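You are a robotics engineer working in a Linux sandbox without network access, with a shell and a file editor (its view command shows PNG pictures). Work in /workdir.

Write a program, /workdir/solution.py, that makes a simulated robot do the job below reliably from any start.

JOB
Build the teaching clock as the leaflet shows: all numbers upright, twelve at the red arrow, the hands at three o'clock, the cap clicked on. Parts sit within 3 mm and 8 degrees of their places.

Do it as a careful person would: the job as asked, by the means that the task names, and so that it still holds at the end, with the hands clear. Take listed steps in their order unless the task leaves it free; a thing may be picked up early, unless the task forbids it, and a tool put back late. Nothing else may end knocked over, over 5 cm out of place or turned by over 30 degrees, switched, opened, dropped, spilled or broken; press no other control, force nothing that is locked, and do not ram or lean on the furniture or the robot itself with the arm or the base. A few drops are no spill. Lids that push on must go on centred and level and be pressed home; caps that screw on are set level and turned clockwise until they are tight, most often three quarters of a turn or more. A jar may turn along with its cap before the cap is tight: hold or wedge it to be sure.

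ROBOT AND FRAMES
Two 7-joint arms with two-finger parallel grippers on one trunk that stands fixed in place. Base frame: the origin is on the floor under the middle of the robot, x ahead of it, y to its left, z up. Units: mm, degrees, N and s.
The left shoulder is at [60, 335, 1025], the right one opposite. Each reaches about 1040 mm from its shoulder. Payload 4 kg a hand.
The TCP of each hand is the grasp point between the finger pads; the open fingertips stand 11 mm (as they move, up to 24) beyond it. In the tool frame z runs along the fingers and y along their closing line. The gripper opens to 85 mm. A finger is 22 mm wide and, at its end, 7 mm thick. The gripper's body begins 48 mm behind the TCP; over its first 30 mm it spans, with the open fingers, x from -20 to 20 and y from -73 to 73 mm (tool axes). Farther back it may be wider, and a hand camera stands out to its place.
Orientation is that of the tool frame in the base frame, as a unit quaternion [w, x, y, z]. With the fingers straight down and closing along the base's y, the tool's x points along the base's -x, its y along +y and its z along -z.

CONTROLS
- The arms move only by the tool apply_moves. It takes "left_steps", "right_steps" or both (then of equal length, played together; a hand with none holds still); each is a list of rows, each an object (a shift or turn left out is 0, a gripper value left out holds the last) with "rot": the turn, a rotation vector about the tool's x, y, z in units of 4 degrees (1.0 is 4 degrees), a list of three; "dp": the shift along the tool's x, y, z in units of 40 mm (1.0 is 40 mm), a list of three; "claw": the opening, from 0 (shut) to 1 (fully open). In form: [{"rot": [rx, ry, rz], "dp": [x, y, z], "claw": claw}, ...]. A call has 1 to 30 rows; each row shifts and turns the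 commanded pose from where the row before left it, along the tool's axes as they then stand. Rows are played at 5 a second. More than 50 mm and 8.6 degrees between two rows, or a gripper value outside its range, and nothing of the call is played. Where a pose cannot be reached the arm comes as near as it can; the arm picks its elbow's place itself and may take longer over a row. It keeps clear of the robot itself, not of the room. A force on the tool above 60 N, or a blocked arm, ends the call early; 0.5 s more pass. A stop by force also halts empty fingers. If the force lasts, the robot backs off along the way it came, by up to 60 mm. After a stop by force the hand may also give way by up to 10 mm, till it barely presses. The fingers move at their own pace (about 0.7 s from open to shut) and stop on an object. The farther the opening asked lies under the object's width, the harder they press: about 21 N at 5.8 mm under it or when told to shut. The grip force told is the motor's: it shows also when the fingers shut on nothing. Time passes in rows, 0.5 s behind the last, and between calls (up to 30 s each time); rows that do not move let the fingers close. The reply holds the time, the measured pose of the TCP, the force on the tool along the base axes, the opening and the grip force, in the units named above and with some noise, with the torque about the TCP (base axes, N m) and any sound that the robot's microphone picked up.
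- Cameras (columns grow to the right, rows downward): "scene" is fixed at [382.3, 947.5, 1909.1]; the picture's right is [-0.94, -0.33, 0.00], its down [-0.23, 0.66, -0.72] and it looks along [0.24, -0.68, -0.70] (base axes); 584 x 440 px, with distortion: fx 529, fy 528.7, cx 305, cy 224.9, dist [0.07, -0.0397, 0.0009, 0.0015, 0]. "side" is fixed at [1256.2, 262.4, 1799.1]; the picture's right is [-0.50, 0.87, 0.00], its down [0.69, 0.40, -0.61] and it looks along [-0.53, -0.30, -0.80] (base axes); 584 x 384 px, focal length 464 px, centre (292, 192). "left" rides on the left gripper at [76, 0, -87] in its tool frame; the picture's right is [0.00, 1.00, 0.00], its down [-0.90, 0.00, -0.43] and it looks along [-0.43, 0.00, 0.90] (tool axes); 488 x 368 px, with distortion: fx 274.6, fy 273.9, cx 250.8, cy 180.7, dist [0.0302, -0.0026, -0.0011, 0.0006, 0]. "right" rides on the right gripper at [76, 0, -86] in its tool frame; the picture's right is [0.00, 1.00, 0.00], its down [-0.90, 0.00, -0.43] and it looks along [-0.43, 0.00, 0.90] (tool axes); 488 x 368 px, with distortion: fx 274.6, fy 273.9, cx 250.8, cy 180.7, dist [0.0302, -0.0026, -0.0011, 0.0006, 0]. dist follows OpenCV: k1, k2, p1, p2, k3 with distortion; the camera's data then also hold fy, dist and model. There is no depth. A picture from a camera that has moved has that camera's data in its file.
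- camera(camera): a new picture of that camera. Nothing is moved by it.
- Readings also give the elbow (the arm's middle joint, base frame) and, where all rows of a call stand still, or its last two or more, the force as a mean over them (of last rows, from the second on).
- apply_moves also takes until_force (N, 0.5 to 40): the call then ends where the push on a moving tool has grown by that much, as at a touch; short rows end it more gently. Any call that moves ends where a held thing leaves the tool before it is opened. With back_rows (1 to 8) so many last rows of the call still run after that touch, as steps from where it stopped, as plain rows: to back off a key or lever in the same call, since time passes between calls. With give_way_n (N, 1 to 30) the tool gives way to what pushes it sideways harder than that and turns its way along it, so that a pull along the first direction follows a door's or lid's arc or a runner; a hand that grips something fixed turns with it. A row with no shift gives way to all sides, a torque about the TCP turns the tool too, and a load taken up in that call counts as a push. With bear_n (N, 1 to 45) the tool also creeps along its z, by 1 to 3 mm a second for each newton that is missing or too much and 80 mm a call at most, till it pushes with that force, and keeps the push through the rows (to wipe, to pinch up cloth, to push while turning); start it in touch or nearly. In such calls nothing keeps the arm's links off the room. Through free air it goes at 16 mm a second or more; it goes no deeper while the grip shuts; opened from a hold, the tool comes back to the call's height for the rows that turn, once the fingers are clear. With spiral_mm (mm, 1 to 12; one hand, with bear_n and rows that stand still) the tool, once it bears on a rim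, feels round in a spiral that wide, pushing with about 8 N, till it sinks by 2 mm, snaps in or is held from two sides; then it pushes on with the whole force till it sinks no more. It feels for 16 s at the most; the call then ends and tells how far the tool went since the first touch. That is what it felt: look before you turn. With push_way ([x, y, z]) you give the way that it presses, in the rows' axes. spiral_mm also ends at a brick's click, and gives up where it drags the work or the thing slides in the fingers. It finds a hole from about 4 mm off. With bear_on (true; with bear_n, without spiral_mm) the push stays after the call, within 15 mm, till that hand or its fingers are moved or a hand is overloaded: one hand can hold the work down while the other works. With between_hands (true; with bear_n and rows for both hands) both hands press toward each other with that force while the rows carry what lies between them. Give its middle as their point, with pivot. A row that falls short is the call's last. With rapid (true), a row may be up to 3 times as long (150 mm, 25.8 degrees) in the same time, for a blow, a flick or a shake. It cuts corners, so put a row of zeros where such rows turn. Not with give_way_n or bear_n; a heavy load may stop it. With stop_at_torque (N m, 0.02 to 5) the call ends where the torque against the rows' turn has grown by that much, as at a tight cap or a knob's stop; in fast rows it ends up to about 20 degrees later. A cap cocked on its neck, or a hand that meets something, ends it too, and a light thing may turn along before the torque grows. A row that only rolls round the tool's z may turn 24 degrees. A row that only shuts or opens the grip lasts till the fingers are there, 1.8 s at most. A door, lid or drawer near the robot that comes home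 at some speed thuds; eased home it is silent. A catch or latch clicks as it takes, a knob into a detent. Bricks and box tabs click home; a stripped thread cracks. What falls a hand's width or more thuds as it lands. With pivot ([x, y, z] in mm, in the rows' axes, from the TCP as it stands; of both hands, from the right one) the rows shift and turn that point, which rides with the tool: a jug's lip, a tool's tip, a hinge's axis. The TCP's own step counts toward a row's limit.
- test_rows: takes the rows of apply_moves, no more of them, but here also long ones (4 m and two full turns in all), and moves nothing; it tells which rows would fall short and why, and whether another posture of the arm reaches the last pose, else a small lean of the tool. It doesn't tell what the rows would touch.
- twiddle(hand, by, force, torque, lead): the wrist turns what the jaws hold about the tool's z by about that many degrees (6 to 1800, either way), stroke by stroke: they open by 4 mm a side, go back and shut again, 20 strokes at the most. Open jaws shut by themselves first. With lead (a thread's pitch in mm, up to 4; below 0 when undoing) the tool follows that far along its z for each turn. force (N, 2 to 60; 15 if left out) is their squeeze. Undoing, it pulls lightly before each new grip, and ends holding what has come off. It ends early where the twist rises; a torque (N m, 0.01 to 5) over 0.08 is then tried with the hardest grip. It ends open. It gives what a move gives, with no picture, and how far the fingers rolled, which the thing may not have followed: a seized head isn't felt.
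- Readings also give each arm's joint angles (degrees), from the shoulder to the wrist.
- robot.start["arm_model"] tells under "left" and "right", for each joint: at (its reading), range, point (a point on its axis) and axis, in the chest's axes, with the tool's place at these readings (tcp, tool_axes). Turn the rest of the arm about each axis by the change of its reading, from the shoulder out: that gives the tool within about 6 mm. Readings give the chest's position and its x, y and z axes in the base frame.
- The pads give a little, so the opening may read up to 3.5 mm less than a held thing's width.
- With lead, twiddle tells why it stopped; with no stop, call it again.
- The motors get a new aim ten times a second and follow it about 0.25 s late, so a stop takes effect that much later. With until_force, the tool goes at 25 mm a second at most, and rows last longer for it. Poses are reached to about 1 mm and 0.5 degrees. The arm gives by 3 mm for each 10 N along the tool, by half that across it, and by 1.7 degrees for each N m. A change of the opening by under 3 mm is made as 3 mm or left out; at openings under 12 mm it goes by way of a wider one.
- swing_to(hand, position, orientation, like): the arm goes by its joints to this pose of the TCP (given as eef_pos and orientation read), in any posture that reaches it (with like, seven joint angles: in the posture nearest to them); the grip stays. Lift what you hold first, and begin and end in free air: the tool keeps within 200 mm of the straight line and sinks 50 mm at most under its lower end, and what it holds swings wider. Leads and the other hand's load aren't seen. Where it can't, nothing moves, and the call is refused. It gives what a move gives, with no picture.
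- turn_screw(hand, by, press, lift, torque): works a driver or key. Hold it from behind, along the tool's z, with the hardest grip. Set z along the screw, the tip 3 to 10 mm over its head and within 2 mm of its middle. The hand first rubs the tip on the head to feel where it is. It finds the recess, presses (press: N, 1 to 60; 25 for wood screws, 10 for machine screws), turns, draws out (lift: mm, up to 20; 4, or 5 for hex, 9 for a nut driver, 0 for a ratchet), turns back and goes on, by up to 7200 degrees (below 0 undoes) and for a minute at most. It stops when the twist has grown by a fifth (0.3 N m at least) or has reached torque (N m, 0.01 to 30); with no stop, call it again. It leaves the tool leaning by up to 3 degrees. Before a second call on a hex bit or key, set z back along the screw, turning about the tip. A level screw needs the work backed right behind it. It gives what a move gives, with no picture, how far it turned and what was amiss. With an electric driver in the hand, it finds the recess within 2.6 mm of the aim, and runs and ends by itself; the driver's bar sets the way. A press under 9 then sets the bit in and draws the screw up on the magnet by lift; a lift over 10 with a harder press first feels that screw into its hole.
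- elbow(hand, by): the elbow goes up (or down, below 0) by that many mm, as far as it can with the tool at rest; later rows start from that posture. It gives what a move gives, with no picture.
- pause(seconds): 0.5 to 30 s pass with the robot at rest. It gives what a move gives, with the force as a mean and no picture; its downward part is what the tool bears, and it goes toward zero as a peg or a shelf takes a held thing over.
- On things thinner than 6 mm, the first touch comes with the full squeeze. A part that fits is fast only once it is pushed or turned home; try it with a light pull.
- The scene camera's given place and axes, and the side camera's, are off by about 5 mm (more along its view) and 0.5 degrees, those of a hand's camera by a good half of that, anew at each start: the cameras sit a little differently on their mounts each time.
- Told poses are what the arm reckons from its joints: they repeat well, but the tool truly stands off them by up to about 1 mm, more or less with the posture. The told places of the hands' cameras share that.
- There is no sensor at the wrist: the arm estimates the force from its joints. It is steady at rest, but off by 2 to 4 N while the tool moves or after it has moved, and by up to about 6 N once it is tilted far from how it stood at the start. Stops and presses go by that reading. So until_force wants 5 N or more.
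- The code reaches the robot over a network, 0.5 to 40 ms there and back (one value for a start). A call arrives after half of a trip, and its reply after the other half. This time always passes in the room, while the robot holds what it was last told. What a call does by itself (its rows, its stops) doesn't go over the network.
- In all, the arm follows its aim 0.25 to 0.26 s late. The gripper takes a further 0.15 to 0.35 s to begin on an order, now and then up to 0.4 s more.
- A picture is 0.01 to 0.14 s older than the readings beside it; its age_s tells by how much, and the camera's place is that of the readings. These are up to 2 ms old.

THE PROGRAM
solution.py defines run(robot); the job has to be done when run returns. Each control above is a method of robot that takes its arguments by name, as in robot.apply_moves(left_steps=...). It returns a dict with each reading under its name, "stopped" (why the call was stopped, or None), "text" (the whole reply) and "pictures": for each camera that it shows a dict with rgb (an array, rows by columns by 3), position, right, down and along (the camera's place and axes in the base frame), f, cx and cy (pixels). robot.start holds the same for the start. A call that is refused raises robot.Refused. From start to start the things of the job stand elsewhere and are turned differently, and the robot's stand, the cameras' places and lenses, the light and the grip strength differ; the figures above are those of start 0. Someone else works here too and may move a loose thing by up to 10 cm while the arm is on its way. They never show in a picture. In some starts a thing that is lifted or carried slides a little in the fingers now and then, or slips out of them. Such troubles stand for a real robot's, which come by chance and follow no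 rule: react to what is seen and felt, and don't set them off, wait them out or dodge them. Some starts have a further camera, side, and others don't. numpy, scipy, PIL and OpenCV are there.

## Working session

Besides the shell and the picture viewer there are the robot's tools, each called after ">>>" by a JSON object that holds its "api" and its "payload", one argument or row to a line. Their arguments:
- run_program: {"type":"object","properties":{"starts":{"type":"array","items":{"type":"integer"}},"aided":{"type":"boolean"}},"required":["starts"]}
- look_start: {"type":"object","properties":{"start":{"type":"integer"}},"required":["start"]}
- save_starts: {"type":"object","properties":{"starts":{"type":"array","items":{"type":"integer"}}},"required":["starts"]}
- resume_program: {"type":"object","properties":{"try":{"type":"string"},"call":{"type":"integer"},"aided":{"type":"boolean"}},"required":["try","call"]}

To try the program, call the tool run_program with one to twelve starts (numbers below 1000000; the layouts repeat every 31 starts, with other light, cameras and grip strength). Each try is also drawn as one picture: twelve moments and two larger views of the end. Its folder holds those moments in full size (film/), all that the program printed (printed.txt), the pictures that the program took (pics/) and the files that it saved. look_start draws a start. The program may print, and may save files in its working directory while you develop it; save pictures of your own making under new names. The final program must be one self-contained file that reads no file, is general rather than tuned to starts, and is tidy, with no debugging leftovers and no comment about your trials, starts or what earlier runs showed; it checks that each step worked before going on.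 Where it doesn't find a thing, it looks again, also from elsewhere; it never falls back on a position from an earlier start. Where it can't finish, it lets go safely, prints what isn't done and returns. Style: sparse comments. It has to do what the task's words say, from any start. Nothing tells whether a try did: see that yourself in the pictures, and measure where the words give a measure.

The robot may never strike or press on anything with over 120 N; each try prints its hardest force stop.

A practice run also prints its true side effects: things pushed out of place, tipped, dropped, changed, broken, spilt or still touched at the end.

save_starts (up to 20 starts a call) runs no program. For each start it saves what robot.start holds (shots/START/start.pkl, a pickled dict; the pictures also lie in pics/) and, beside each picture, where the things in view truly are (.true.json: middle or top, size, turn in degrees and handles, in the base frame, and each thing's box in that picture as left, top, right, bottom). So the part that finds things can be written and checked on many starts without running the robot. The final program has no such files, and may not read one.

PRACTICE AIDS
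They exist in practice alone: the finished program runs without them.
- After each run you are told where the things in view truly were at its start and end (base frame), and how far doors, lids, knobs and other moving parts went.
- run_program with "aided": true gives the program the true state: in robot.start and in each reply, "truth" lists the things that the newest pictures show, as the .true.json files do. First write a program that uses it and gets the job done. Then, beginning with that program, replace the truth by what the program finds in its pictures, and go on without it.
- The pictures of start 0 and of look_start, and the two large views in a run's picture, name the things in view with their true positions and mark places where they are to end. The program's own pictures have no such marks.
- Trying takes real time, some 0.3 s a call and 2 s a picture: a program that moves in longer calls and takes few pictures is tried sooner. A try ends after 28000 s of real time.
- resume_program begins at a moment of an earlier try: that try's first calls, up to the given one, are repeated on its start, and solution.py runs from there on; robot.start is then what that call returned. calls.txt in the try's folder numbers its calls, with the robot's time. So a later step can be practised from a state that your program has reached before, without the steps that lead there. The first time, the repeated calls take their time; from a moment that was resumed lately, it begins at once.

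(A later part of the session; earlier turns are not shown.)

```bash
cd /workdir && cat src/e_see.py src/f_arm.py
```

```text
# ---------------------------------------------------------------- the parts in pictures

COMPASS = polar(1, np.arange(0, 360, 11.25))[:, :2]


def colour_masks(rgb):
    """Sorts the pixels by their colour as against the wood's."""
    logs = np.log(cv2.GaussianBlur(rgb, (0, 0), 0.7) + 4)
    red, blue = logs[..., 0] - logs[..., 1], logs[..., 2] - logs[..., 1]
    woody = (red > 0.1) & (red < 0.5) & (blue < -0.2) & (blue > -0.7) & (logs[..., 1] > 4.2)
    wood = np.median(logs[woody], 0) if woody.sum() > 500 else np.log([175, 135, 90])
    red, blue, light = red - wood[0] + wood[1], blue - wood[2] + wood[1], logs[..., 0] - wood[0]
    warmth = blue + 2 * red
    return {"red": (red > 0.2) & ((warmth > 1.05) | (warmth > 0.6) & (light > -0.15)),
            "yellow": (warmth < -0.24) & (blue < -0.1) & (red > -0.17),
            "green": (warmth < -0.3) & (red < -0.17) & (blue < 0.25),
            "blue": ((blue > 0.55) | (blue > 0.4) & (red < -0.36)) & (warmth > -0.6),
            "black": (light < -0.35) & (blue < 0.6) & (abs(warmth) < 0.35) & (blue - 0.35 * light > 0.38),
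            "wood": (abs(warmth) < 0.2) & (blue < 0.17) & (blue > -0.5) & (light > -0.9)}


class Blob:
    """A patch of one colour in a view."""

    def __init__(self, view, outline):
        self.view, self.hull = view, cv2.convexHull(outline)[:, 0]
        moments = cv2.moments(self.hull)
        self.middle = np.array([moments["m10"], moments["m01"]]) / moments["m00"]
        self.extent = (self.hull @ COMPASS.T).max(0) + 0.5
        self.ray = unit(view.pose[:3, :3] @ view.rays(self.middle))
        self.spot = view.ground(self.middle, BENCH_HEIGHT + 20)
        self.area = moments["m00"] * (dot(self.spot - view.eye, view.pose[:3, 2]) / view.focal) ** 2
        self.whole = (self.hull.min() > 1 and (self.hull < np.subtract(view.size, 2)).all()
                      and not view.hidden[self.hull[:, 1], self.hull[:, 0]].any())


def blobs(view, colour):
    mask = cv2.morphologyEx(view.masks[colour].astype(np.uint8), cv2.MORPH_CLOSE, np.ones((3, 3)))
    if colour == "black":
        mask = cv2.morphologyEx(mask, cv2.MORPH_OPEN, np.ones((5, 5)))
    outlines = cv2.findContours(mask, cv2.RETR_EXTERNAL, cv2.CHAIN_APPROX_SIMPLE)[0]
    found = [Blob(view, outline) for outline in outlines if cv2.contourArea(outline) > 60]
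    least, most = (200, 750) if colour == "black" else (400, 3000)
    return [blob for blob in found if blob.whole and least < blob.area < most]


def meeting(patches):
    """Where the rays through the blobs meet."""
    level = 0.01 * np.outer(UP, UP)
    across = np.array([np.eye(3) - np.outer(blob.ray, blob.ray) for blob in patches])
    pulls = sum(a @ blob.view.eye for a, blob in zip(across, patches))
    return np.linalg.solve(across.sum(0) + level, pulls + level @ UP * (BENCH_HEIGHT + 20))


def pixel_motion(view, points, centre, normals):
    """The points' places along the normals in the picture, and their change with a step of the part."""
    pose = view.pose
    local = (points - origin(pose)) @ pose[:3, :3]
    slope = dot(local[..., :2], normals) / local[..., 2]
    way = np.concatenate([np.broadcast_to(normals, local[..., :2].shape), -slope[..., None]], -1) @ pose[:3, :3].T
    way *= view.focal / local[..., 2:]
    change = np.concatenate([way, np.radians(np.cross(points - centre, way))], -1)
    return slope * view.focal + normals @ view.centre, change


def rough_poses(part, patches):
    """The few poses, out of many first guesses, whose outlines best fill the blobs."""
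    standing = np.array([aligning(base, -UP) for base in part.bases[:3]])
    turns = (yawed(np.arange(0, 360, 30))[:, None] @ standing).reshape(-1, 3, 3)
    turns = np.concatenate([turns, Rotation.random(30, random_state=0).as_matrix()])
    poses = frame(turns, meeting(patches) - turns @ part.middle)
    for softness in np.geomspace(6, 1, 14):
        corners, errors, changes = carry(poses, part.corners), [], []
        for blob in patches:
            outermost = (blob.view.project(corners) @ COMPASS.T).argmax(1)
            points = np.take_along_axis(corners, outermost[..., None], 1)
            place, change = pixel_motion(blob.view, points, origin(poses)[:, None], COMPASS)
            errors.append(blob.extent - place)
            changes.append(change)
        errors, changes = np.concatenate(errors, 1), np.concatenate(changes, 1)
        errors -= np.median(errors, 1, keepdims=True).clip(-1.2, 0.6)
        weighted = np.swapaxes(changes / (1 + (errors[..., None] / softness) ** 2), 1, 2)
        steps = np.linalg.solve(weighted @ changes + 0.15 * np.eye(6), weighted @ errors[..., None])
        poses = nudged(poses, steps[..., 0])
    misfit, chosen = np.log1p(errors ** 2).mean(1), []
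    for pose in poses[misfit.argsort()][:np.sum(misfit < misfit.min() + 0.5)]:
        if all(norm(offset(other @ frame(part.twins), pose)).min() > 12 for other in chosen):
            chosen.append(pose)
    return chosen[:3]


def outline_points(part, pose, view):
    """Points on the part's outline in a view, in its own frame, with the outward normals in the picture."""
    flats = [view.project(carry(pose, piece)).astype(np.float32) for piece in part.pieces]
    rings = [cv2.convexHull(flat, returnPoints=False)[:, 0] for flat in flats]
    points, normals = [], []
    for piece, flat, ring in zip(part.pieces, flats, rings):
        others = [f[r] for f, r in zip(flats, rings) if f is not flat]
        for a, b in zip(ring, np.roll(ring, -1)):
            edge = flat[b] - flat[a]
            count = min(int(norm(edge) / 2.5 + 0.4), 60)
            for share in (np.arange(count) + 0.5) / max(count, 1):
                pixel = tuple(map(float, flat[a] + share * edge))
                if all(cv2.pointPolygonTest(other, pixel, True) < -2.5 for other in others):
                    points.append(piece[a] + share * (piece[b] - piece[a]))
                    normals.append(unit(np.array([edge[1], -edge[0]])))
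    points, normals = np.reshape(points, (-1, 3)), np.reshape(normals, (-1, 2))
    _, y, z = carry(inverse(view.tool) @ pose, points).T
    off_pads = (abs(y) < view.opening / 2 - 1.8) | (z > FINGERTIP + 1)
    return points[off_pads], normals[off_pads]


def contrast(view, pixels, normals):
    """How sharply the picture changes across the pixels, from 0 to 1."""
    inner, outer = (np.log(sample(view.rgb, pixels + step * normals) + 25) for step in (-1.3, 1.3))
    return np.nan_to_num(np.tanh(norm(outer - inner) / 0.45))


def find_edges(view, colour, pixels, normals, search):
    """How far out along each normal the colour ends, or any edge lies if no colour is given.

    Not a number where no clear edge is near.
    """
    steps = np.arange(-search - 2, search + 2.1, 0.5)
    strips = pixels[:, None] + steps[:, None] * normals[:, None]
    if colour is None:
        sharp = contrast(view, strips, normals[:, None])
        peaks = (sharp[:, 4:-4] >= np.maximum(sharp[:, 3:-5], sharp[:, 5:-3])) & (sharp[:, 4:-4] > 0.25)
        fall = peaks * (2 + sharp[:, 4:-4] - 0.1 * abs(steps[4:-4]))
    else:
        inside = (-2 * np.log(sample(view.rgb, strips)[..., 0] + 10) if colour == "black"
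                  else sample(view.masks[colour].astype(np.float32), strips))
        fall = np.nan_to_num(inside[:, :-8] + inside[:, 2:-6] - inside[:, 6:-2] - inside[:, 8:])
    best = (fall - 0.03 * abs(steps[4:-4])).argmax(1)
    shift, clear = steps[4:-4][best], fall[np.arange(len(best)), best] > 1.3
    across = np.arange(-3, 3.1, 0.5)
    for _ in range(2):
        strips = pixels[:, None] + (shift[:, None] + across)[..., None] * normals[:, None]
        rgb = sample(view.rgb, strips) ** 2 / 255
        inner, outer = rgb[:, :2].mean(1, keepdims=True), rgb[:, -2:].mean(1, keepdims=True)
        share = dot(rgb - outer, inner - outer) / (dot(inner - outer, inner - outer) + 1)
        distinct = norm(inner - outer)[:, 0] > 8
        shift = shift + distinct * np.nan_to_num(0.5 * share.clip(0, 1).sum(1) - 3.25)
    return np.where(clear & (distinct | (colour is None)), shift, np.nan)


def numeral_misfit(block, pose, view):
    """Rows of the number's misfit and of its change with a step of the block, scaled like an edge's."""
    flat, ink = block.mark
    points = carry(pose, flat)
    around = view.project(points) + np.array([[0, 0], [1, 0], [0, 1], [-1, 0], [0, -1]])[:, None]
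    grey = sample(view.rgb, around)[..., int(block.colour == "red")]
    if facing(block, pose, view.eye) < 0.3 or not np.isfinite(grey).all():
        return np.zeros((0, 7))
    rows = np.c_[-grey[0], pixel_motion(view, points, origin(pose), (grey[1:3] - grey[3:]).T / 2)[1]]
    shading = np.c_[np.ones(len(flat)), flat[:, :2]]
    basis = np.c_[ink[:, None] * shading, shading]
    shares = np.linalg.lstsq(basis, rows, rcond=None)[0]
    rows, depth = rows - basis @ shares, -shares[0, 0]
    return rows / (2 * depth) if depth > max(0.8 * rows[:, 0].std(), 4) else rows[:0]


def refine(part, guess, views, doubt=(9, 9, 9, 30, 30, 30), axes=np.eye(3), read=False, close=False):
    """Fits the outline, and a number that has been read, to the views; gives the share of it on an edge too.

    Doubt is that of the guess, along and about the axes. A close guess takes any edge, whatever its colour.
    """
    trust = np.kron(np.eye(2), axes) / np.asarray(doubt, float)
    trust, pose = trust @ trust.T, guess
    for search in (5, 4, 3, 3, 2) if close else (10, 7, 5, 3, 3, 2):
        errors, changes = [], []
        for view in views:
            points, normals = outline_points(part, pose, view)
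            points = carry(pose, points)
            errors.append(find_edges(view, None if close else part.colour, view.project(points), normals, search))
            changes.append(pixel_motion(view, points, origin(pose), normals)[1])
        errors, changes = np.nan_to_num(np.concatenate(errors), nan=99), np.concatenate(changes)
        weighted = changes.T / (1 + (errors / (0.3 * search)) ** 2) * (errors < 99)
        pull, stiffness = weighted @ errors - trust @ offset(pose, guess), weighted @ changes + trust
        if read and isinstance(part, Block):
            rows = np.vstack([numeral_misfit(part, pose, view) for view in views])
            pull, stiffness = pull + rows[:, 0] @ rows[:, 1:], stiffness + rows[:, 1:].T @ rows[:, 1:]
        pose = nudged(pose, np.linalg.solve(stiffness, pull))
    return pose, np.exp(-errors ** 2 / 2).sum() / max(len(errors), 1)


def facing(part, poses, eyes):
    """The cosine of the angle at which the marked face is seen."""
    middle = part.mark[0].mean(0)
    return dot(poses[..., :3, :3] @ unit(middle), unit(eyes - carry(poses, middle[None])[..., 0, :]))


def legibility(part, poses, views):
    """How well the mark shows at each pose, and how squarely its face was seen."""
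    points, ink = part.mark
    shifts = lattice(*[np.linspace(-1.2, 1.2, 5)] * 2, [0]).reshape(-1, 1, 1, 3)
    wanted, total, weight = unit(ink - ink.mean()), 0, 0
    for view in views:
        grey = view.colours(carry(poses, points + shifts))[..., int(part.colour == "red")]
        grey = grey / grey.mean(-1, keepdims=True) - 1
        match = (grey @ wanted / np.hypot(norm(grey), 0.06 * len(ink) ** 0.5)).max(0)
        shown = (facing(part, poses, view.eye) - 0.15).clip(0) * np.isfinite(match)
        total, weight = total + shown * np.nan_to_num(match), weight + shown
    return total / (weight + 0.03), weight


def in_fingers(part, guess, view):
    """The pose of a held part and how well it fits. If it slides between the pads, it is most likely downward."""
    closing = view.tool[:3, 1]
    across = unit(np.cross(closing, -UP))
    axes = np.column_stack([across, closing, np.cross(across, closing)])

    def fitted(start):
        pose, fit = refine(part, start, [view], (0.25, 0.5, 0.7, 0.5, 0.4, 0.7), axes, read=True, close=True)
        match = legibility(part, pose[None], [view])[0][0] if isinstance(part, Block) else 0
        return fit + 0.3 * max(match, 0) - norm(offset(pose, guess)) / 100, fit, pose

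    best = fitted(guess)
    if best[1] < 0.65:
        shifts, trials = lattice(np.arange(-6, 7), [0], np.arange(-4, 11)).reshape(-1, 3), []
        for turn in lattice((-6, 0, 6), np.arange(-30, 31, 6), (-5, 0, 5)).reshape(-1, 3):
            turned = nudged(guess, np.r_[0, 0, 0, axes @ turn])
            points, normals = outline_points(part, turned, view)
            pixels = view.project(carry(turned, points) + (shifts @ axes.T)[:, None])
            sharp = contrast(view, pixels, normals).mean(1) - norm(shifts * [3, 0, 1]) / 100
            trials.append((sharp.max() - norm(turn * [2, 1, 2]) / 200, shifted(turned, axes @ shifts[sharp.argmax()])))
        for _, start in sorted(trials, key=lambda trial: -trial[0])[:4]:
            slid = fitted(start)
            best = slid if slid[0] > best[0] + 0.08 else best
    return best[2], best[1]


def settle(part, guess, views, read=False):
    """Refines a pose, taking it as resting on a face where that fits about as well."""
    pose, fit = refine(part, guess, views, read=read)
    level, tilt = part.levelled(pose)
    if tilt < 10:
        level, level_fit = refine(part, level, views, (9, 9, 9, 0.001, 0.001, 30), read=read)
        if level_fit > fit - 0.06 or tilt < 3.5:
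            return level, level_fit + 0.04
    return pose, fit


class Guess:
    """Where a loose part is thought to be."""

    def __init__(self, part, pose):
        self.part, self.pose = part, pose
        self.fit, self.score, self.scores = 0.0, 1.0, {part: 1.0}

    @property
    def middle(self):
        return carry(self.pose, self.part.middle[None])[0]


class Sighting(Guess):
    """A part's pose as the views show it. Until its mark is read, it may be any of the open twins."""

    def __init__(self, part, guess, views):
        super().__init__(part, guess)
        self.read, self.open = True, []
        self.pose, self.fit = settle(part, guess, views)
        self.score = self.fit
        if part.mark is not None:
            twins = self.pose @ frame(part.twins)
            if isinstance(part, Cap):
                twins[1] = settle(part, twins[1], views)[0]
            match, shown = legibility(part, twins, views)
            self.read = match.max() > max(0.68, np.sort(match)[-2] + 0.06)
            odds = match if self.read else match - 2 * shown * (match < 0.5) - 0.02 * abs(twins[:, 2, 2])
            self.pose, self.fit = settle(part, twins[odds.argmax()], views, self.read)
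            self.open = [] if self.read else twins[(shown < 0.25) | (match > 0.5)]
            self.score = self.fit + (0.4 * max(match.max() - 0.3, 0) if self.read or len(self.open) else -0.2)


def identify(parts, patches, views):
    """The likeliest sighting of the blobs, with the scores of all the parts that they might be."""
    sightings = [Sighting(part, pose, views) for part in parts for pose in rough_poses(part, patches)]
    best = max(sightings, key=lambda sighting: sighting.score)
    best.scores = {part: max(s.score for s in sightings if s.part is part) for part in parts}
    return best


# ---------------------------------------------------------------- the arms

class Link:
    """The robot with its newest readings."""

    def __init__(self, robot):
        self.robot, self.readings = robot, robot.start

    def call(self, control, **arguments):
        try:
            reply = getattr(self.robot, control)(**arguments)
        except self.robot.Refused as refusal:
            raise Trouble(f"{control} was refused: {refusal}")
        if "clock" in reply:
            self.readings = reply
        return reply


class Arm:
    def __init__(self, link, side):
        self.link, self.side, self.lens = link, side, Lens()
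        start = link.robot.start
        model = start["arm_model"][side]
        joints = np.array(model["point"])
        self.shoulder = joints[1] + start["chest position"]
        self.upper, self.fore = norm(joints[3] - joints[1]), norm(joints[5] - joints[3])
        self.wrist = norm(model["tcp"] - joints[5])
        self.span = self.upper + self.fore
        self.base_sense = np.sign(model["axis"][0][2])
        self.roll_sense = -np.sign(np.dot(model["axis"][6], model["tool_axes"][2]))
        self.aim = self.pose
        self.mount, self.mounts = inverse(self.pose) @ View(start["pictures"][side], self.lens).told, []
        self.rest = self.leaning(self.shoulder + [290, 0.35 * self.shoulder[1], 85], 0, 0)

    def reading(self, name):
        return self.link.readings[f"{self.side}_{name}"]

    @property
    def pose(self):
        turn = Rotation.from_quat(np.roll(self.reading("orientation"), -1))
        return frame(turn.as_matrix(), self.reading("eef_pos"))

    @property
    def opening(self):
        return self.reading("gripper_width")

    def to_wrist(self, T):
        return origin(T) - self.wrist * T[..., :3, 2] - self.shoulder

    def bearing(self, T):
        reach = self.to_wrist(T)
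        return np.degrees(np.arctan2(reach[..., 1], reach[..., 0]))

    def posture(self, T):
        """With the elbow up: the stretch of the arm and the twist, bend and roll of the wrist."""
        reach = self.to_wrist(T)
        stretch, along = norm(reach), unit(reach)
        above = unit(UP - along * along[..., 2:])
        part = (stretch ** 2 + self.upper ** 2 - self.fore ** 2) / (2 * stretch)
        rise = np.sqrt((self.upper ** 2 - part ** 2).clip(0))
        forearm = unit(reach - part[..., None] * along - rise[..., None] * above)
        x, y, z = (T[..., :3, k] for k in range(3))
        side = np.cross(above, along)
        twist = np.degrees(np.arctan2(dot(z, side), dot(z, np.cross(side, forearm))))
        roll = np.degrees(np.arctan2(dot(forearm, y), dot(forearm, x)))
        return stretch, twist, angle_between(forearm, z), roll

    def strain(self, T, slack=0):
        """The cost of a tool pose; infinite where it is out of comfortable reach."""
        stretch, twist, bend, roll = self.posture(T)
        spare = self.span - stretch
        fine = ((spare > 7 - slack / 2) & (stretch > 330) & (bend > 24 - slack) & (bend < 110 + slack)
                & (abs(twist) < 95 + slack) & (abs(roll) < 158 + slack))
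        cost = (((35 - spare) / 28).clip(0) ** 2 + ((45 - bend) / 25).clip(0) ** 2
                + ((bend - 95) / 20).clip(0) ** 2 + 0.6 * (roll / 158) ** 4)
        return np.where(fine, cost, np.inf)

    def within_reach(self, T):
        reach = self.to_wrist(T)
        excess = (norm(reach) - self.span + 5).clip(0)
        return shifted(T, -unit(reach * [1, 1, 0]) * 1.1 * excess[..., None])

    def leaning(self, point, lean, roll):
        """A tool pose at the point, with the fingers leaning away from the shoulder."""
        axis = unit(np.cross(point - self.shoulder, UP))
        return self.from_coordinates(np.r_[point, lean * axis[:2], roll])

    def coordinates(self, T, roll_near=None):
        """Place, lean and roll; straight lines in these keep off the last joint's stop."""
        lean = aligning(-UP, T[:3, 2])
        x = lean.T @ T[:3, 0]
        roll = np.degrees(np.arctan2(x[1], x[0])) - self.bearing(T)
        near = self.posture(T)[3] if roll_near is None else roll_near
        return np.r_[origin(T), rotvec(lean)[:2], near + wrap(roll - near)]

    def from_coordinates(self, c):
        lean = rotation(c[..., 3:] * [1, 1, 0])
        yaw = c[..., 5] + self.bearing(frame(lean @ DOWNWARD, c[..., :3]))
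        return frame(lean @ yawed(yaw) @ DOWNWARD, c[..., :3])

    @property
    def here(self):
        return self.coordinates(self.aim, self.roll_sense * self.reading("joint angles")[6])

    def line(self, waypoints, step):
        """Poses from the present aim through waypoints in coordinates, a row apart."""
        corners = np.array([self.here, *waypoints])
        fine = np.vstack([corners[:1], *np.linspace(corners[:-1], corners[1:], 21, axis=1)[:, 1:]])
        poses = self.from_coordinates(fine)
        steps = offset(poses[1:], poses[:-1])
        rows = np.r_[0, np.cumsum(np.maximum(norm(steps[:, :3]) / step, norm(steps[:, 3:]) / 8.0) + 1e-6)]
        evenly = np.linspace(0, rows[-1], int(rows[-1]) + 2)
        return self.from_coordinates(np.column_stack([np.interp(evenly, rows, column) for column in fine.T]))

    def play(self, poses, opening=None, **options):
        """Plays the poses as rows; gives the reason if the robot stopped early."""
        rows = []
        for step in inverse(poses[:-1]) @ poses[1:]:
            rows.append({"dp": (origin(step) / 40).tolist(), "rot": (rotvec(step[:3, :3]) / 4).tolist()})
        if opening is not None:
            rows[0]["claw"] = float(np.clip(opening / FULL_OPENING, 0, 1))
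        for first in range(0, len(rows), 30):
            reply = self.link.call("apply_moves", **{f"{self.side}_steps": rows[first:first + 30]}, **options)
            if reply["stopped"]:
                self.aim = self.pose
                return reply["stopped"]
        if norm(offset(self.pose, poses[-1])) > 3 and not options:
            self.link.call("pause", seconds=0.5)
        self.aim = self.pose if norm(offset(self.pose, poses[-1])) > 4 else poses[-1]
        return None

    def move(self, goal, step=45, **options):
        """A short straight move."""
        return self.play(self.line([self.coordinates(goal, self.here[5])], step), **options)

    def shift(self, by, **options):
        return self.move(shifted(self.aim, by), **options)

    def steer(self, goal):
        """Moves until the readings agree with the pose."""
        for _ in range(4):
            error = offset(goal, self.pose)
            if norm(error[:3]) < 0.35 and norm(error[3:]) < 0.35:
                return
            if stopped := self.move(nudged(self.aim, error), step=12):
                raise Trouble(stopped)
        if norm(offset(goal, self.pose)) > 2:
            raise Trouble("the arm does not get to its place")

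    def grip(self, opening):
        self.play(np.array([self.aim] * 2), opening)

    def bear_down(self, force, rows=3, **options):
        return self.play(np.array([self.aim] * (rows + 1)), bear_n=force, push_way=(-self.aim[2, :3]).tolist(), **options)

    def swing(self, T):
        """Goes to the pose by the joints, in the posture with the elbow up."""
        stretch, _, bend, roll = self.posture(T)
        elbow = 2 * np.degrees(np.arccos(min(stretch / self.span, 1)))
        like = [self.base_sense * self.bearing(T), 30, 0, elbow, 0, bend, self.roll_sense * roll]
        self.link.call("swing_to", hand=self.side, position=origin(T).tolist(), like=[float(a) for a in like],
                       orientation=np.roll(Rotation.from_matrix(T[:3, :3]).as_quat(), 1).tolist())
        self.aim = self.pose

    def contorted(self):
        joints = self.reading("joint angles")
        return abs(joints[0]) > 100 or abs(joints[4]) > 125 or joints[5] < 5

    def picture(self):
        view = View(self.link.call("camera", camera=self.side)["pictures"][self.side], self.lens)
        self.mounts.append(inverse(self.pose) @ view.told)
        self.mount = nudged(self.mount, np.median(offset(np.array(self.mounts), self.mount), 0))
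        view.tool, view.opening = view.told @ inverse(self.mount), self.opening
        view.hidden = hand_mask(view)
        return view

    def viewpoints(self, target, distance):
        """Tool poses that show the target above the fingers."""
        leans = np.vstack([[0, 0, 0], polar(np.array([[14], [28]]), np.arange(0, 360, 45)).reshape(-1, 3)])
        turns = (rotation(leans)[:, None] @ yawed(np.arange(0, 360, 30)) @ DOWNWARD).reshape(-1, 3, 3)
        return self.regarding(target, distance, turns)

    def regarding(self, target, distance, turns):
        sight = turns @ self.mount[:3, :3] @ unit(np.array([0, -0.15, 1]))
        return frame(turns, target - distance * sight - turns @ origin(self.mount))
```

```bash
cd /workdir && cat src/g_bench.py src/h_plan.py
```

```text
# ---------------------------------------------------------------- the bench and what is in the way

CELL, BENCH_CORNER, BENCH_CELLS = 2.0, np.array([200.0, -800.0]), (440, 860)

# Boxes round the hand in the tool frame. Those of side 1 or -1 ride on a finger, with y from its pad.
FINGER_BOXES = [((-11, 0, -13), (11, 8, FINGERTIP)), ((-20, 0, -30), (20, 22, -13)), ((-20, -15, -78), (20, 45, -30))]
BODY_BOXES = [((-40, -36, -150), (40, 36, -78)), ((-48, -44, -250), (48, 44, -150)), ((55, -18, -120), (98, 18, -78)),
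              ((-60, -18, -120), (-36, 18, -76)), ((40, -48, -180), (88, 48, -148))]


class Box:
    def __init__(self, low, high, side=0):
        low, high = np.array([low, high], float) * [1, side or 1, 1]
        self.side, self.middle, self.half = side, (low + high) / 2, abs(high - low) / 2
        self.pad = high[2] == FINGERTIP
        counts = np.ceil(self.half / (3 if self.pad else 8)).astype(int) + 1
        grid = lattice(*[np.linspace(-1, 1, count) for count in counts]).reshape(-1, 3)
        self.skin = (grid[abs(grid).max(1) == 1] * self.half).astype(np.float32)

    def placed(self, tools, opening):
        middle = self.middle + np.multiply.outer(self.side * np.asarray(opening) / 2, [0, 1, 0])
        return tools @ frame(p=middle)


HAND = ([Box(*box, side) for box in FINGER_BOXES for side in (1, -1)] + [Box(*box) for box in BODY_BOXES])


def hand_mask(view):
    """The pixels that the fingers may cover."""
    mask = np.zeros(view.rgb.shape[:2], np.uint8)
    for box in HAND[:4]:
        pixels = view.project(carry(box.placed(view.tool, view.opening), box.skin))
        cv2.fillConvexPoly(mask, cv2.convexHull(pixels.clip(-2000, 2000).astype(np.int32)), 1)
    mask[-view.size[1] // 6:] = 1
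    return cv2.dilate(mask, np.ones((5, 5))) > 0


def hand_bottom(tools, opening):
    boxes = [(box, box.placed(tools, opening)) for box in HAND]
    return np.min([placed[..., 2, 3] - abs(placed[..., 2, :3]) @ box.half for box, placed in boxes], 0)


def cell_middles(every=1):
    return lattice(*[np.arange(0, count, every) * CELL + at for count, at in zip(BENCH_CELLS, BENCH_CORNER)])


def spread(heights, radius):
    size = 2 * round(radius / CELL) + 1
    shape = cv2.MORPH_ELLIPSE if radius < 20 else cv2.MORPH_RECT
    return cv2.dilate(heights, cv2.getStructuringElement(shape, (size, size)))


def pile(heights, points):
    """Raises the heights under a convex body to its top."""
    footprint = np.zeros(heights.shape, np.uint8)
    cells = np.round((points[:, :2] - BENCH_CORNER) / CELL * 8).astype(np.int32)[:, ::-1]
    cv2.fillConvexPoly(footprint, cv2.convexHull(cells.copy()), 1, shift=3)
    np.maximum(heights, footprint * np.float32(points[:, 2].max()), out=heights)


class Relief:
    """Heights over the bench, widened by the berth that the pads and the rest of the hand keep."""

    def __init__(self, heights):
        self.exact = heights
        self.narrow, self.wide, self.nearby = (spread(heights, radius) for radius in (2, 8, 96))

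    @staticmethod
    def above(heights, points):
        cells = ((points[..., :2] - BENCH_CORNER.astype(np.float32)) / CELL + 0.5).astype(np.int32)
        return points[..., 2] - heights[cells[..., 0].clip(0, BENCH_CELLS[0] - 1), cells[..., 1].clip(0, BENCH_CELLS[1] - 1)]

    def clearance(self, tools, opening):
        """How high the hand stays over the relief at each pose, up to 20 mm, and how much of it dips in.

        Points far above the bench count less, as the heights of unknown things are overrated.
        """
        gap, dips = np.full(len(tools), 20.0), np.zeros(len(tools))
        for box in HAND:
            placed = box.placed(tools, opening).astype(np.float32)
            low = self.above(self.nearby, origin(placed)) - abs(placed[:, 2, :3]) @ box.half < 25
            for some in np.array_split(np.flatnonzero(low), low.sum() // 5000 + 1):
                points = carry(placed[some], box.skin)
                over = self.above(self.narrow, points) if box.pad else self.above(self.wide, points) - 4
                gap[some] = np.minimum(gap[some], over.min(1))
                dips[some] += ((over < 0) * np.exp((BENCH_HEIGHT - points[..., 2]) / 90)).sum(1)
        return gap, dips


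class Bench:
    """The bench top with its boards, and the things on it that are no part of the job."""

    def __init__(self, height):
        self.height = height
        self.ground = np.full(BENCH_CELLS, height, np.float32)
        self.clutter = Relief(np.zeros(BENCH_CELLS, np.float32))

    def relief(self, face, placed):
        """The ground with the clock face and the placed parts, given as pairs of part and pose."""
        heights = self.ground.copy()
        if face is not None:
            pile(heights, carry(face, slab(circle(FACE_RADIUS, 72), 0, 0)))
            pile(heights, carry(face, slab(circle(AXLE_RADIUS), 0, AXLE_HEIGHT)))
        for part, pose in placed:
            for piece in part.pieces:
                pile(heights, carry(pose, piece))
        return Relief(heights)

    def chart_boards(self, views, face):
        """The boards are oblongs a little redder than the bench."""
        places = cell_middles()
        points = np.dstack([places, np.full(BENCH_CELLS, self.height + BOARD_HEIGHT)])
        tints = []
        for view in views:
            tint = np.log(view.rgb[..., 0] / view.rgb[..., 2])
            wood = cv2.erode(view.masks["wood"].astype(np.uint8), np.ones((5, 5))) > 0
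            tints.append(sample(np.where(wood, tint, np.float32("nan")), view.project(points)))
        seen = np.isfinite(tints) & (norm(places - face[:2, 3]) > FACE_RADIUS + 8)
        tints, biases = np.where(seen, tints, 0), 0
        for _ in range(5):
            mosaic = (tints - seen * biases).sum(0) / seen.sum(0).clip(1)
            biases = (tints - seen * mosaic).sum((1, 2), keepdims=True) / seen.sum((1, 2), keepdims=True).clip(1)
        known = seen.any(0).astype(np.float32)
        mosaic = (mosaic - cv2.blur(mosaic, (31, 31)) / cv2.blur(known, (31, 31)).clip(0.01)) * known
        around, yaws, scores = lattice(*[np.arange(-190, 191, CELL)] * 2), np.arange(-30, 30.1, 1), []
        for yaw in yaws:
            beyond = (abs(around @ yawed(yaw)[:2, :2]) - BOARD_SIZE / 2).max(-1)
            edge = -beyond * np.exp(-(beyond / 6) ** 2)
            scores.append(cv2.filter2D(mosaic.astype(np.float32), -1, edge / abs(edge).sum()))
        score, yaw = np.max(scores, 0), yaws[np.argmax(scores, 0)]
        self.ground[:] = self.height
        for _ in range(2):
            peak = np.unravel_index(score.argmax(), score.shape)
            board = frame(yawed(yaw[peak]), points[peak])
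            if score[peak] > 0.012:
                pile(self.ground, carry(board, slab(oblong(*BOARD_SIZE / 2), 0, 0)))
            score[norm(places - places[peak]) < BOARD_SIZE.min()] = 0

    def chart_clutter(self, views, face):
        """Carves away the space through which the views show wood, the clock face or a part."""
        places, levels = cell_middles(3), self.height + np.arange(6, 320, 12)
        points = np.stack([np.dstack([places, np.full(places.shape[:2], z)]) for z in levels]).astype(np.float32)
        free, seen = np.zeros((2,) + points.shape[:-1])
        for view in views:
            known = view.masks["wood"].astype(np.uint8)
            hulls = [blob.hull for colour in COLOURS for blob in blobs(view, colour)]
            hulls.append(view.project(carry(face, slab(circle(FACE_RADIUS), 0, 0)))[:24].clip(-2000, 2000))
            for hull in hulls:
                cv2.fillConvexPoly(known, hull.astype(np.int32), 1)
                cv2.polylines(known, [hull.astype(np.int32)], True, 1, 5)
            known = cv2.morphologyEx(cv2.medianBlur(known, 3), cv2.MORPH_OPEN, np.ones((7, 7)))
            _, regions, sizes, _ = cv2.connectedComponentsWithStats(known)
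            known = (known * (sizes[regions, cv2.CC_STAT_AREA] > 8000)).astype(np.float32)
            known[view.hidden] = np.nan
            shown = sample(known, view.project(points))
            free, seen = free + (shown > 0.5), seen + np.isfinite(shown)
        open_ground = free[0] > 0.5 * seen[0]
        front = np.percentile(places[open_ground][:, 0], 2)
        footprint = ~open_ground & (seen[0] > 0) & (places[..., 0] > front + 40)
        footprint = cv2.morphologyEx(footprint.astype(np.uint8), cv2.MORPH_OPEN, np.ones((2, 2)))
        standing = np.minimum.accumulate(free <= 0.34 * seen, 0).sum(0).astype(np.float32)
        tops = footprint * (self.height + 12 * cv2.dilate(standing * footprint, np.ones((3, 3))))
        self.clutter = Relief(np.kron(tops, np.ones((3, 3), np.float32))[1:, 1:][:BENCH_CELLS[0], :BENCH_CELLS[1]])


# ---------------------------------------------------------------- choosing grasps

class Move:
    """One carry of a part: by which arm and grasp, from which pose to which, and whether that is its seat."""

    def __init__(self, arm, grasp, width, source, target, final):
        self.arm, self.grasp, self.width = arm, grasp, width
        self.source, self.target, self.final = source, target, final


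class Planner:
    """Finds the cheapest way of a part to its seat, with rests on the dial to take a new grip where needed."""

    REGRIP = 3.0

    def __init__(self, arms, part, face, relief, clutter):
        self.arms, self.part, self.face, self.relief, self.clutter = arms, part, face, relief, clutter

    def costs(self, poses, grasps, widths, slant=1.0, lift=35.0, care=1.0):
        """The cost of holding the part at each pose, by each arm, with each grasp."""
        leans = np.degrees(np.arccos((-poses[:, 2, :3] @ grasps[:, :3, 2].T).clip(-1, 1)))
        slants = np.degrees(np.arcsin(abs(poses[:, 2, :3] @ grasps[:, :3, 1].T).clip(0, 1)))
        p, g = np.nonzero((leans < 63) & (slants < slant))
        tools = poses[p] @ grasps[g]
        strains = np.array([np.maximum(arm.strain(tools), arm.strain(shifted(tools, lift * UP))) for arm in self.arms])
        reached = np.isfinite(strains).any(0)
        p, g, tools, strains = p[reached], g[reached], tools[reached], strains[:, reached]
        gap = self.relief.clearance(tools, widths[g] + LEEWAY)[0]
        clear = gap > 1
        p, g, tools, strains, gap = p[clear], g[clear], tools[clear], strains[:, clear], gap[clear]
        cost = (care * (leans[p, g] / 40) ** 2 + (slants[p, g] / 20) ** 2 + ((3.5 - gap) / 2).clip(0) ** 2
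                + np.sqrt(self.clutter.clearance(tools, widths[g] + LEEWAY)[1]) * 2)
        costs = np.full((len(poses), len(self.arms), len(grasps)), np.inf, np.float32)
        costs[p, :, g] = (strains + cost).T
        return costs

    def rests(self, bases):
        """The free places on the dial, with the part standing on each of the bases."""
        spots, poses = carry(self.face, polar(46, np.arange(22.5, 360, 45))), []
        for base in bases:
            turns = yawed(np.arange(0, 360, 30)) @ aligning(base, -UP)
            poses.append(frame(turns, spots[:, None] + UP * (self.part.corners @ base).max()).reshape(-1, 4, 4))
        poses = np.concatenate(poses)
        return poses[self.relief.above(self.relief.wide, carry(poses, self.part.points)).min(1) > -0.5]

    def next_move(self, pose, ready, shunned):
        """Only a part that is ready may go straight to its seat. Shunned holds tool poses that have failed."""
        part = self.part
        sources, seats = pose @ frame(part.spins), self.face @ part.seats
        take = self.costs(sources, part.grasps, part.widths, slant=40) + part.risks
        for tool in shunned:
            near = norm(offset(sources[:, None] @ part.grasps, tool) / [9, 9, 2, 25, 25, 25]) < 1
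            take += 3 * near[:, None]
        home = self.costs(seats, part.grasps, part.widths, lift=part.stroke + 12, care=2) + 0.5 * part.risks
        targets, totals = seats, take.min(0) + home + (0 if ready else np.inf)
        if totals.min() > self.REGRIP + 2:
            rests = self.rests(part.bases)
            there = self.costs(rests, part.grasps, part.widths) + 0.5 * part.risks
            to_go = self.REGRIP + (there + home.min(0)).min((1, 2))
            for _ in range(2):
                onward = (there + to_go[:, None, None]).min(0)
                to_go = np.minimum(to_go, self.REGRIP + (there + onward).min((1, 2)))
            detours = take.min(0) + there + to_go[:, None, None]
            if detours.min() < totals.min():
                targets, totals = rests, detours
        if not np.isfinite(totals.min()):
            raise Trouble("no grasp is free and within reach")
        target, arm, grasp = np.unravel_index(totals.argmin(), totals.shape)
        self.total = totals.min()
        return Move(self.arms[arm], part.grasps[grasp], part.widths[grasp], sources[take[:, arm, grasp].argmin()],
                    targets[target], targets is seats)
```

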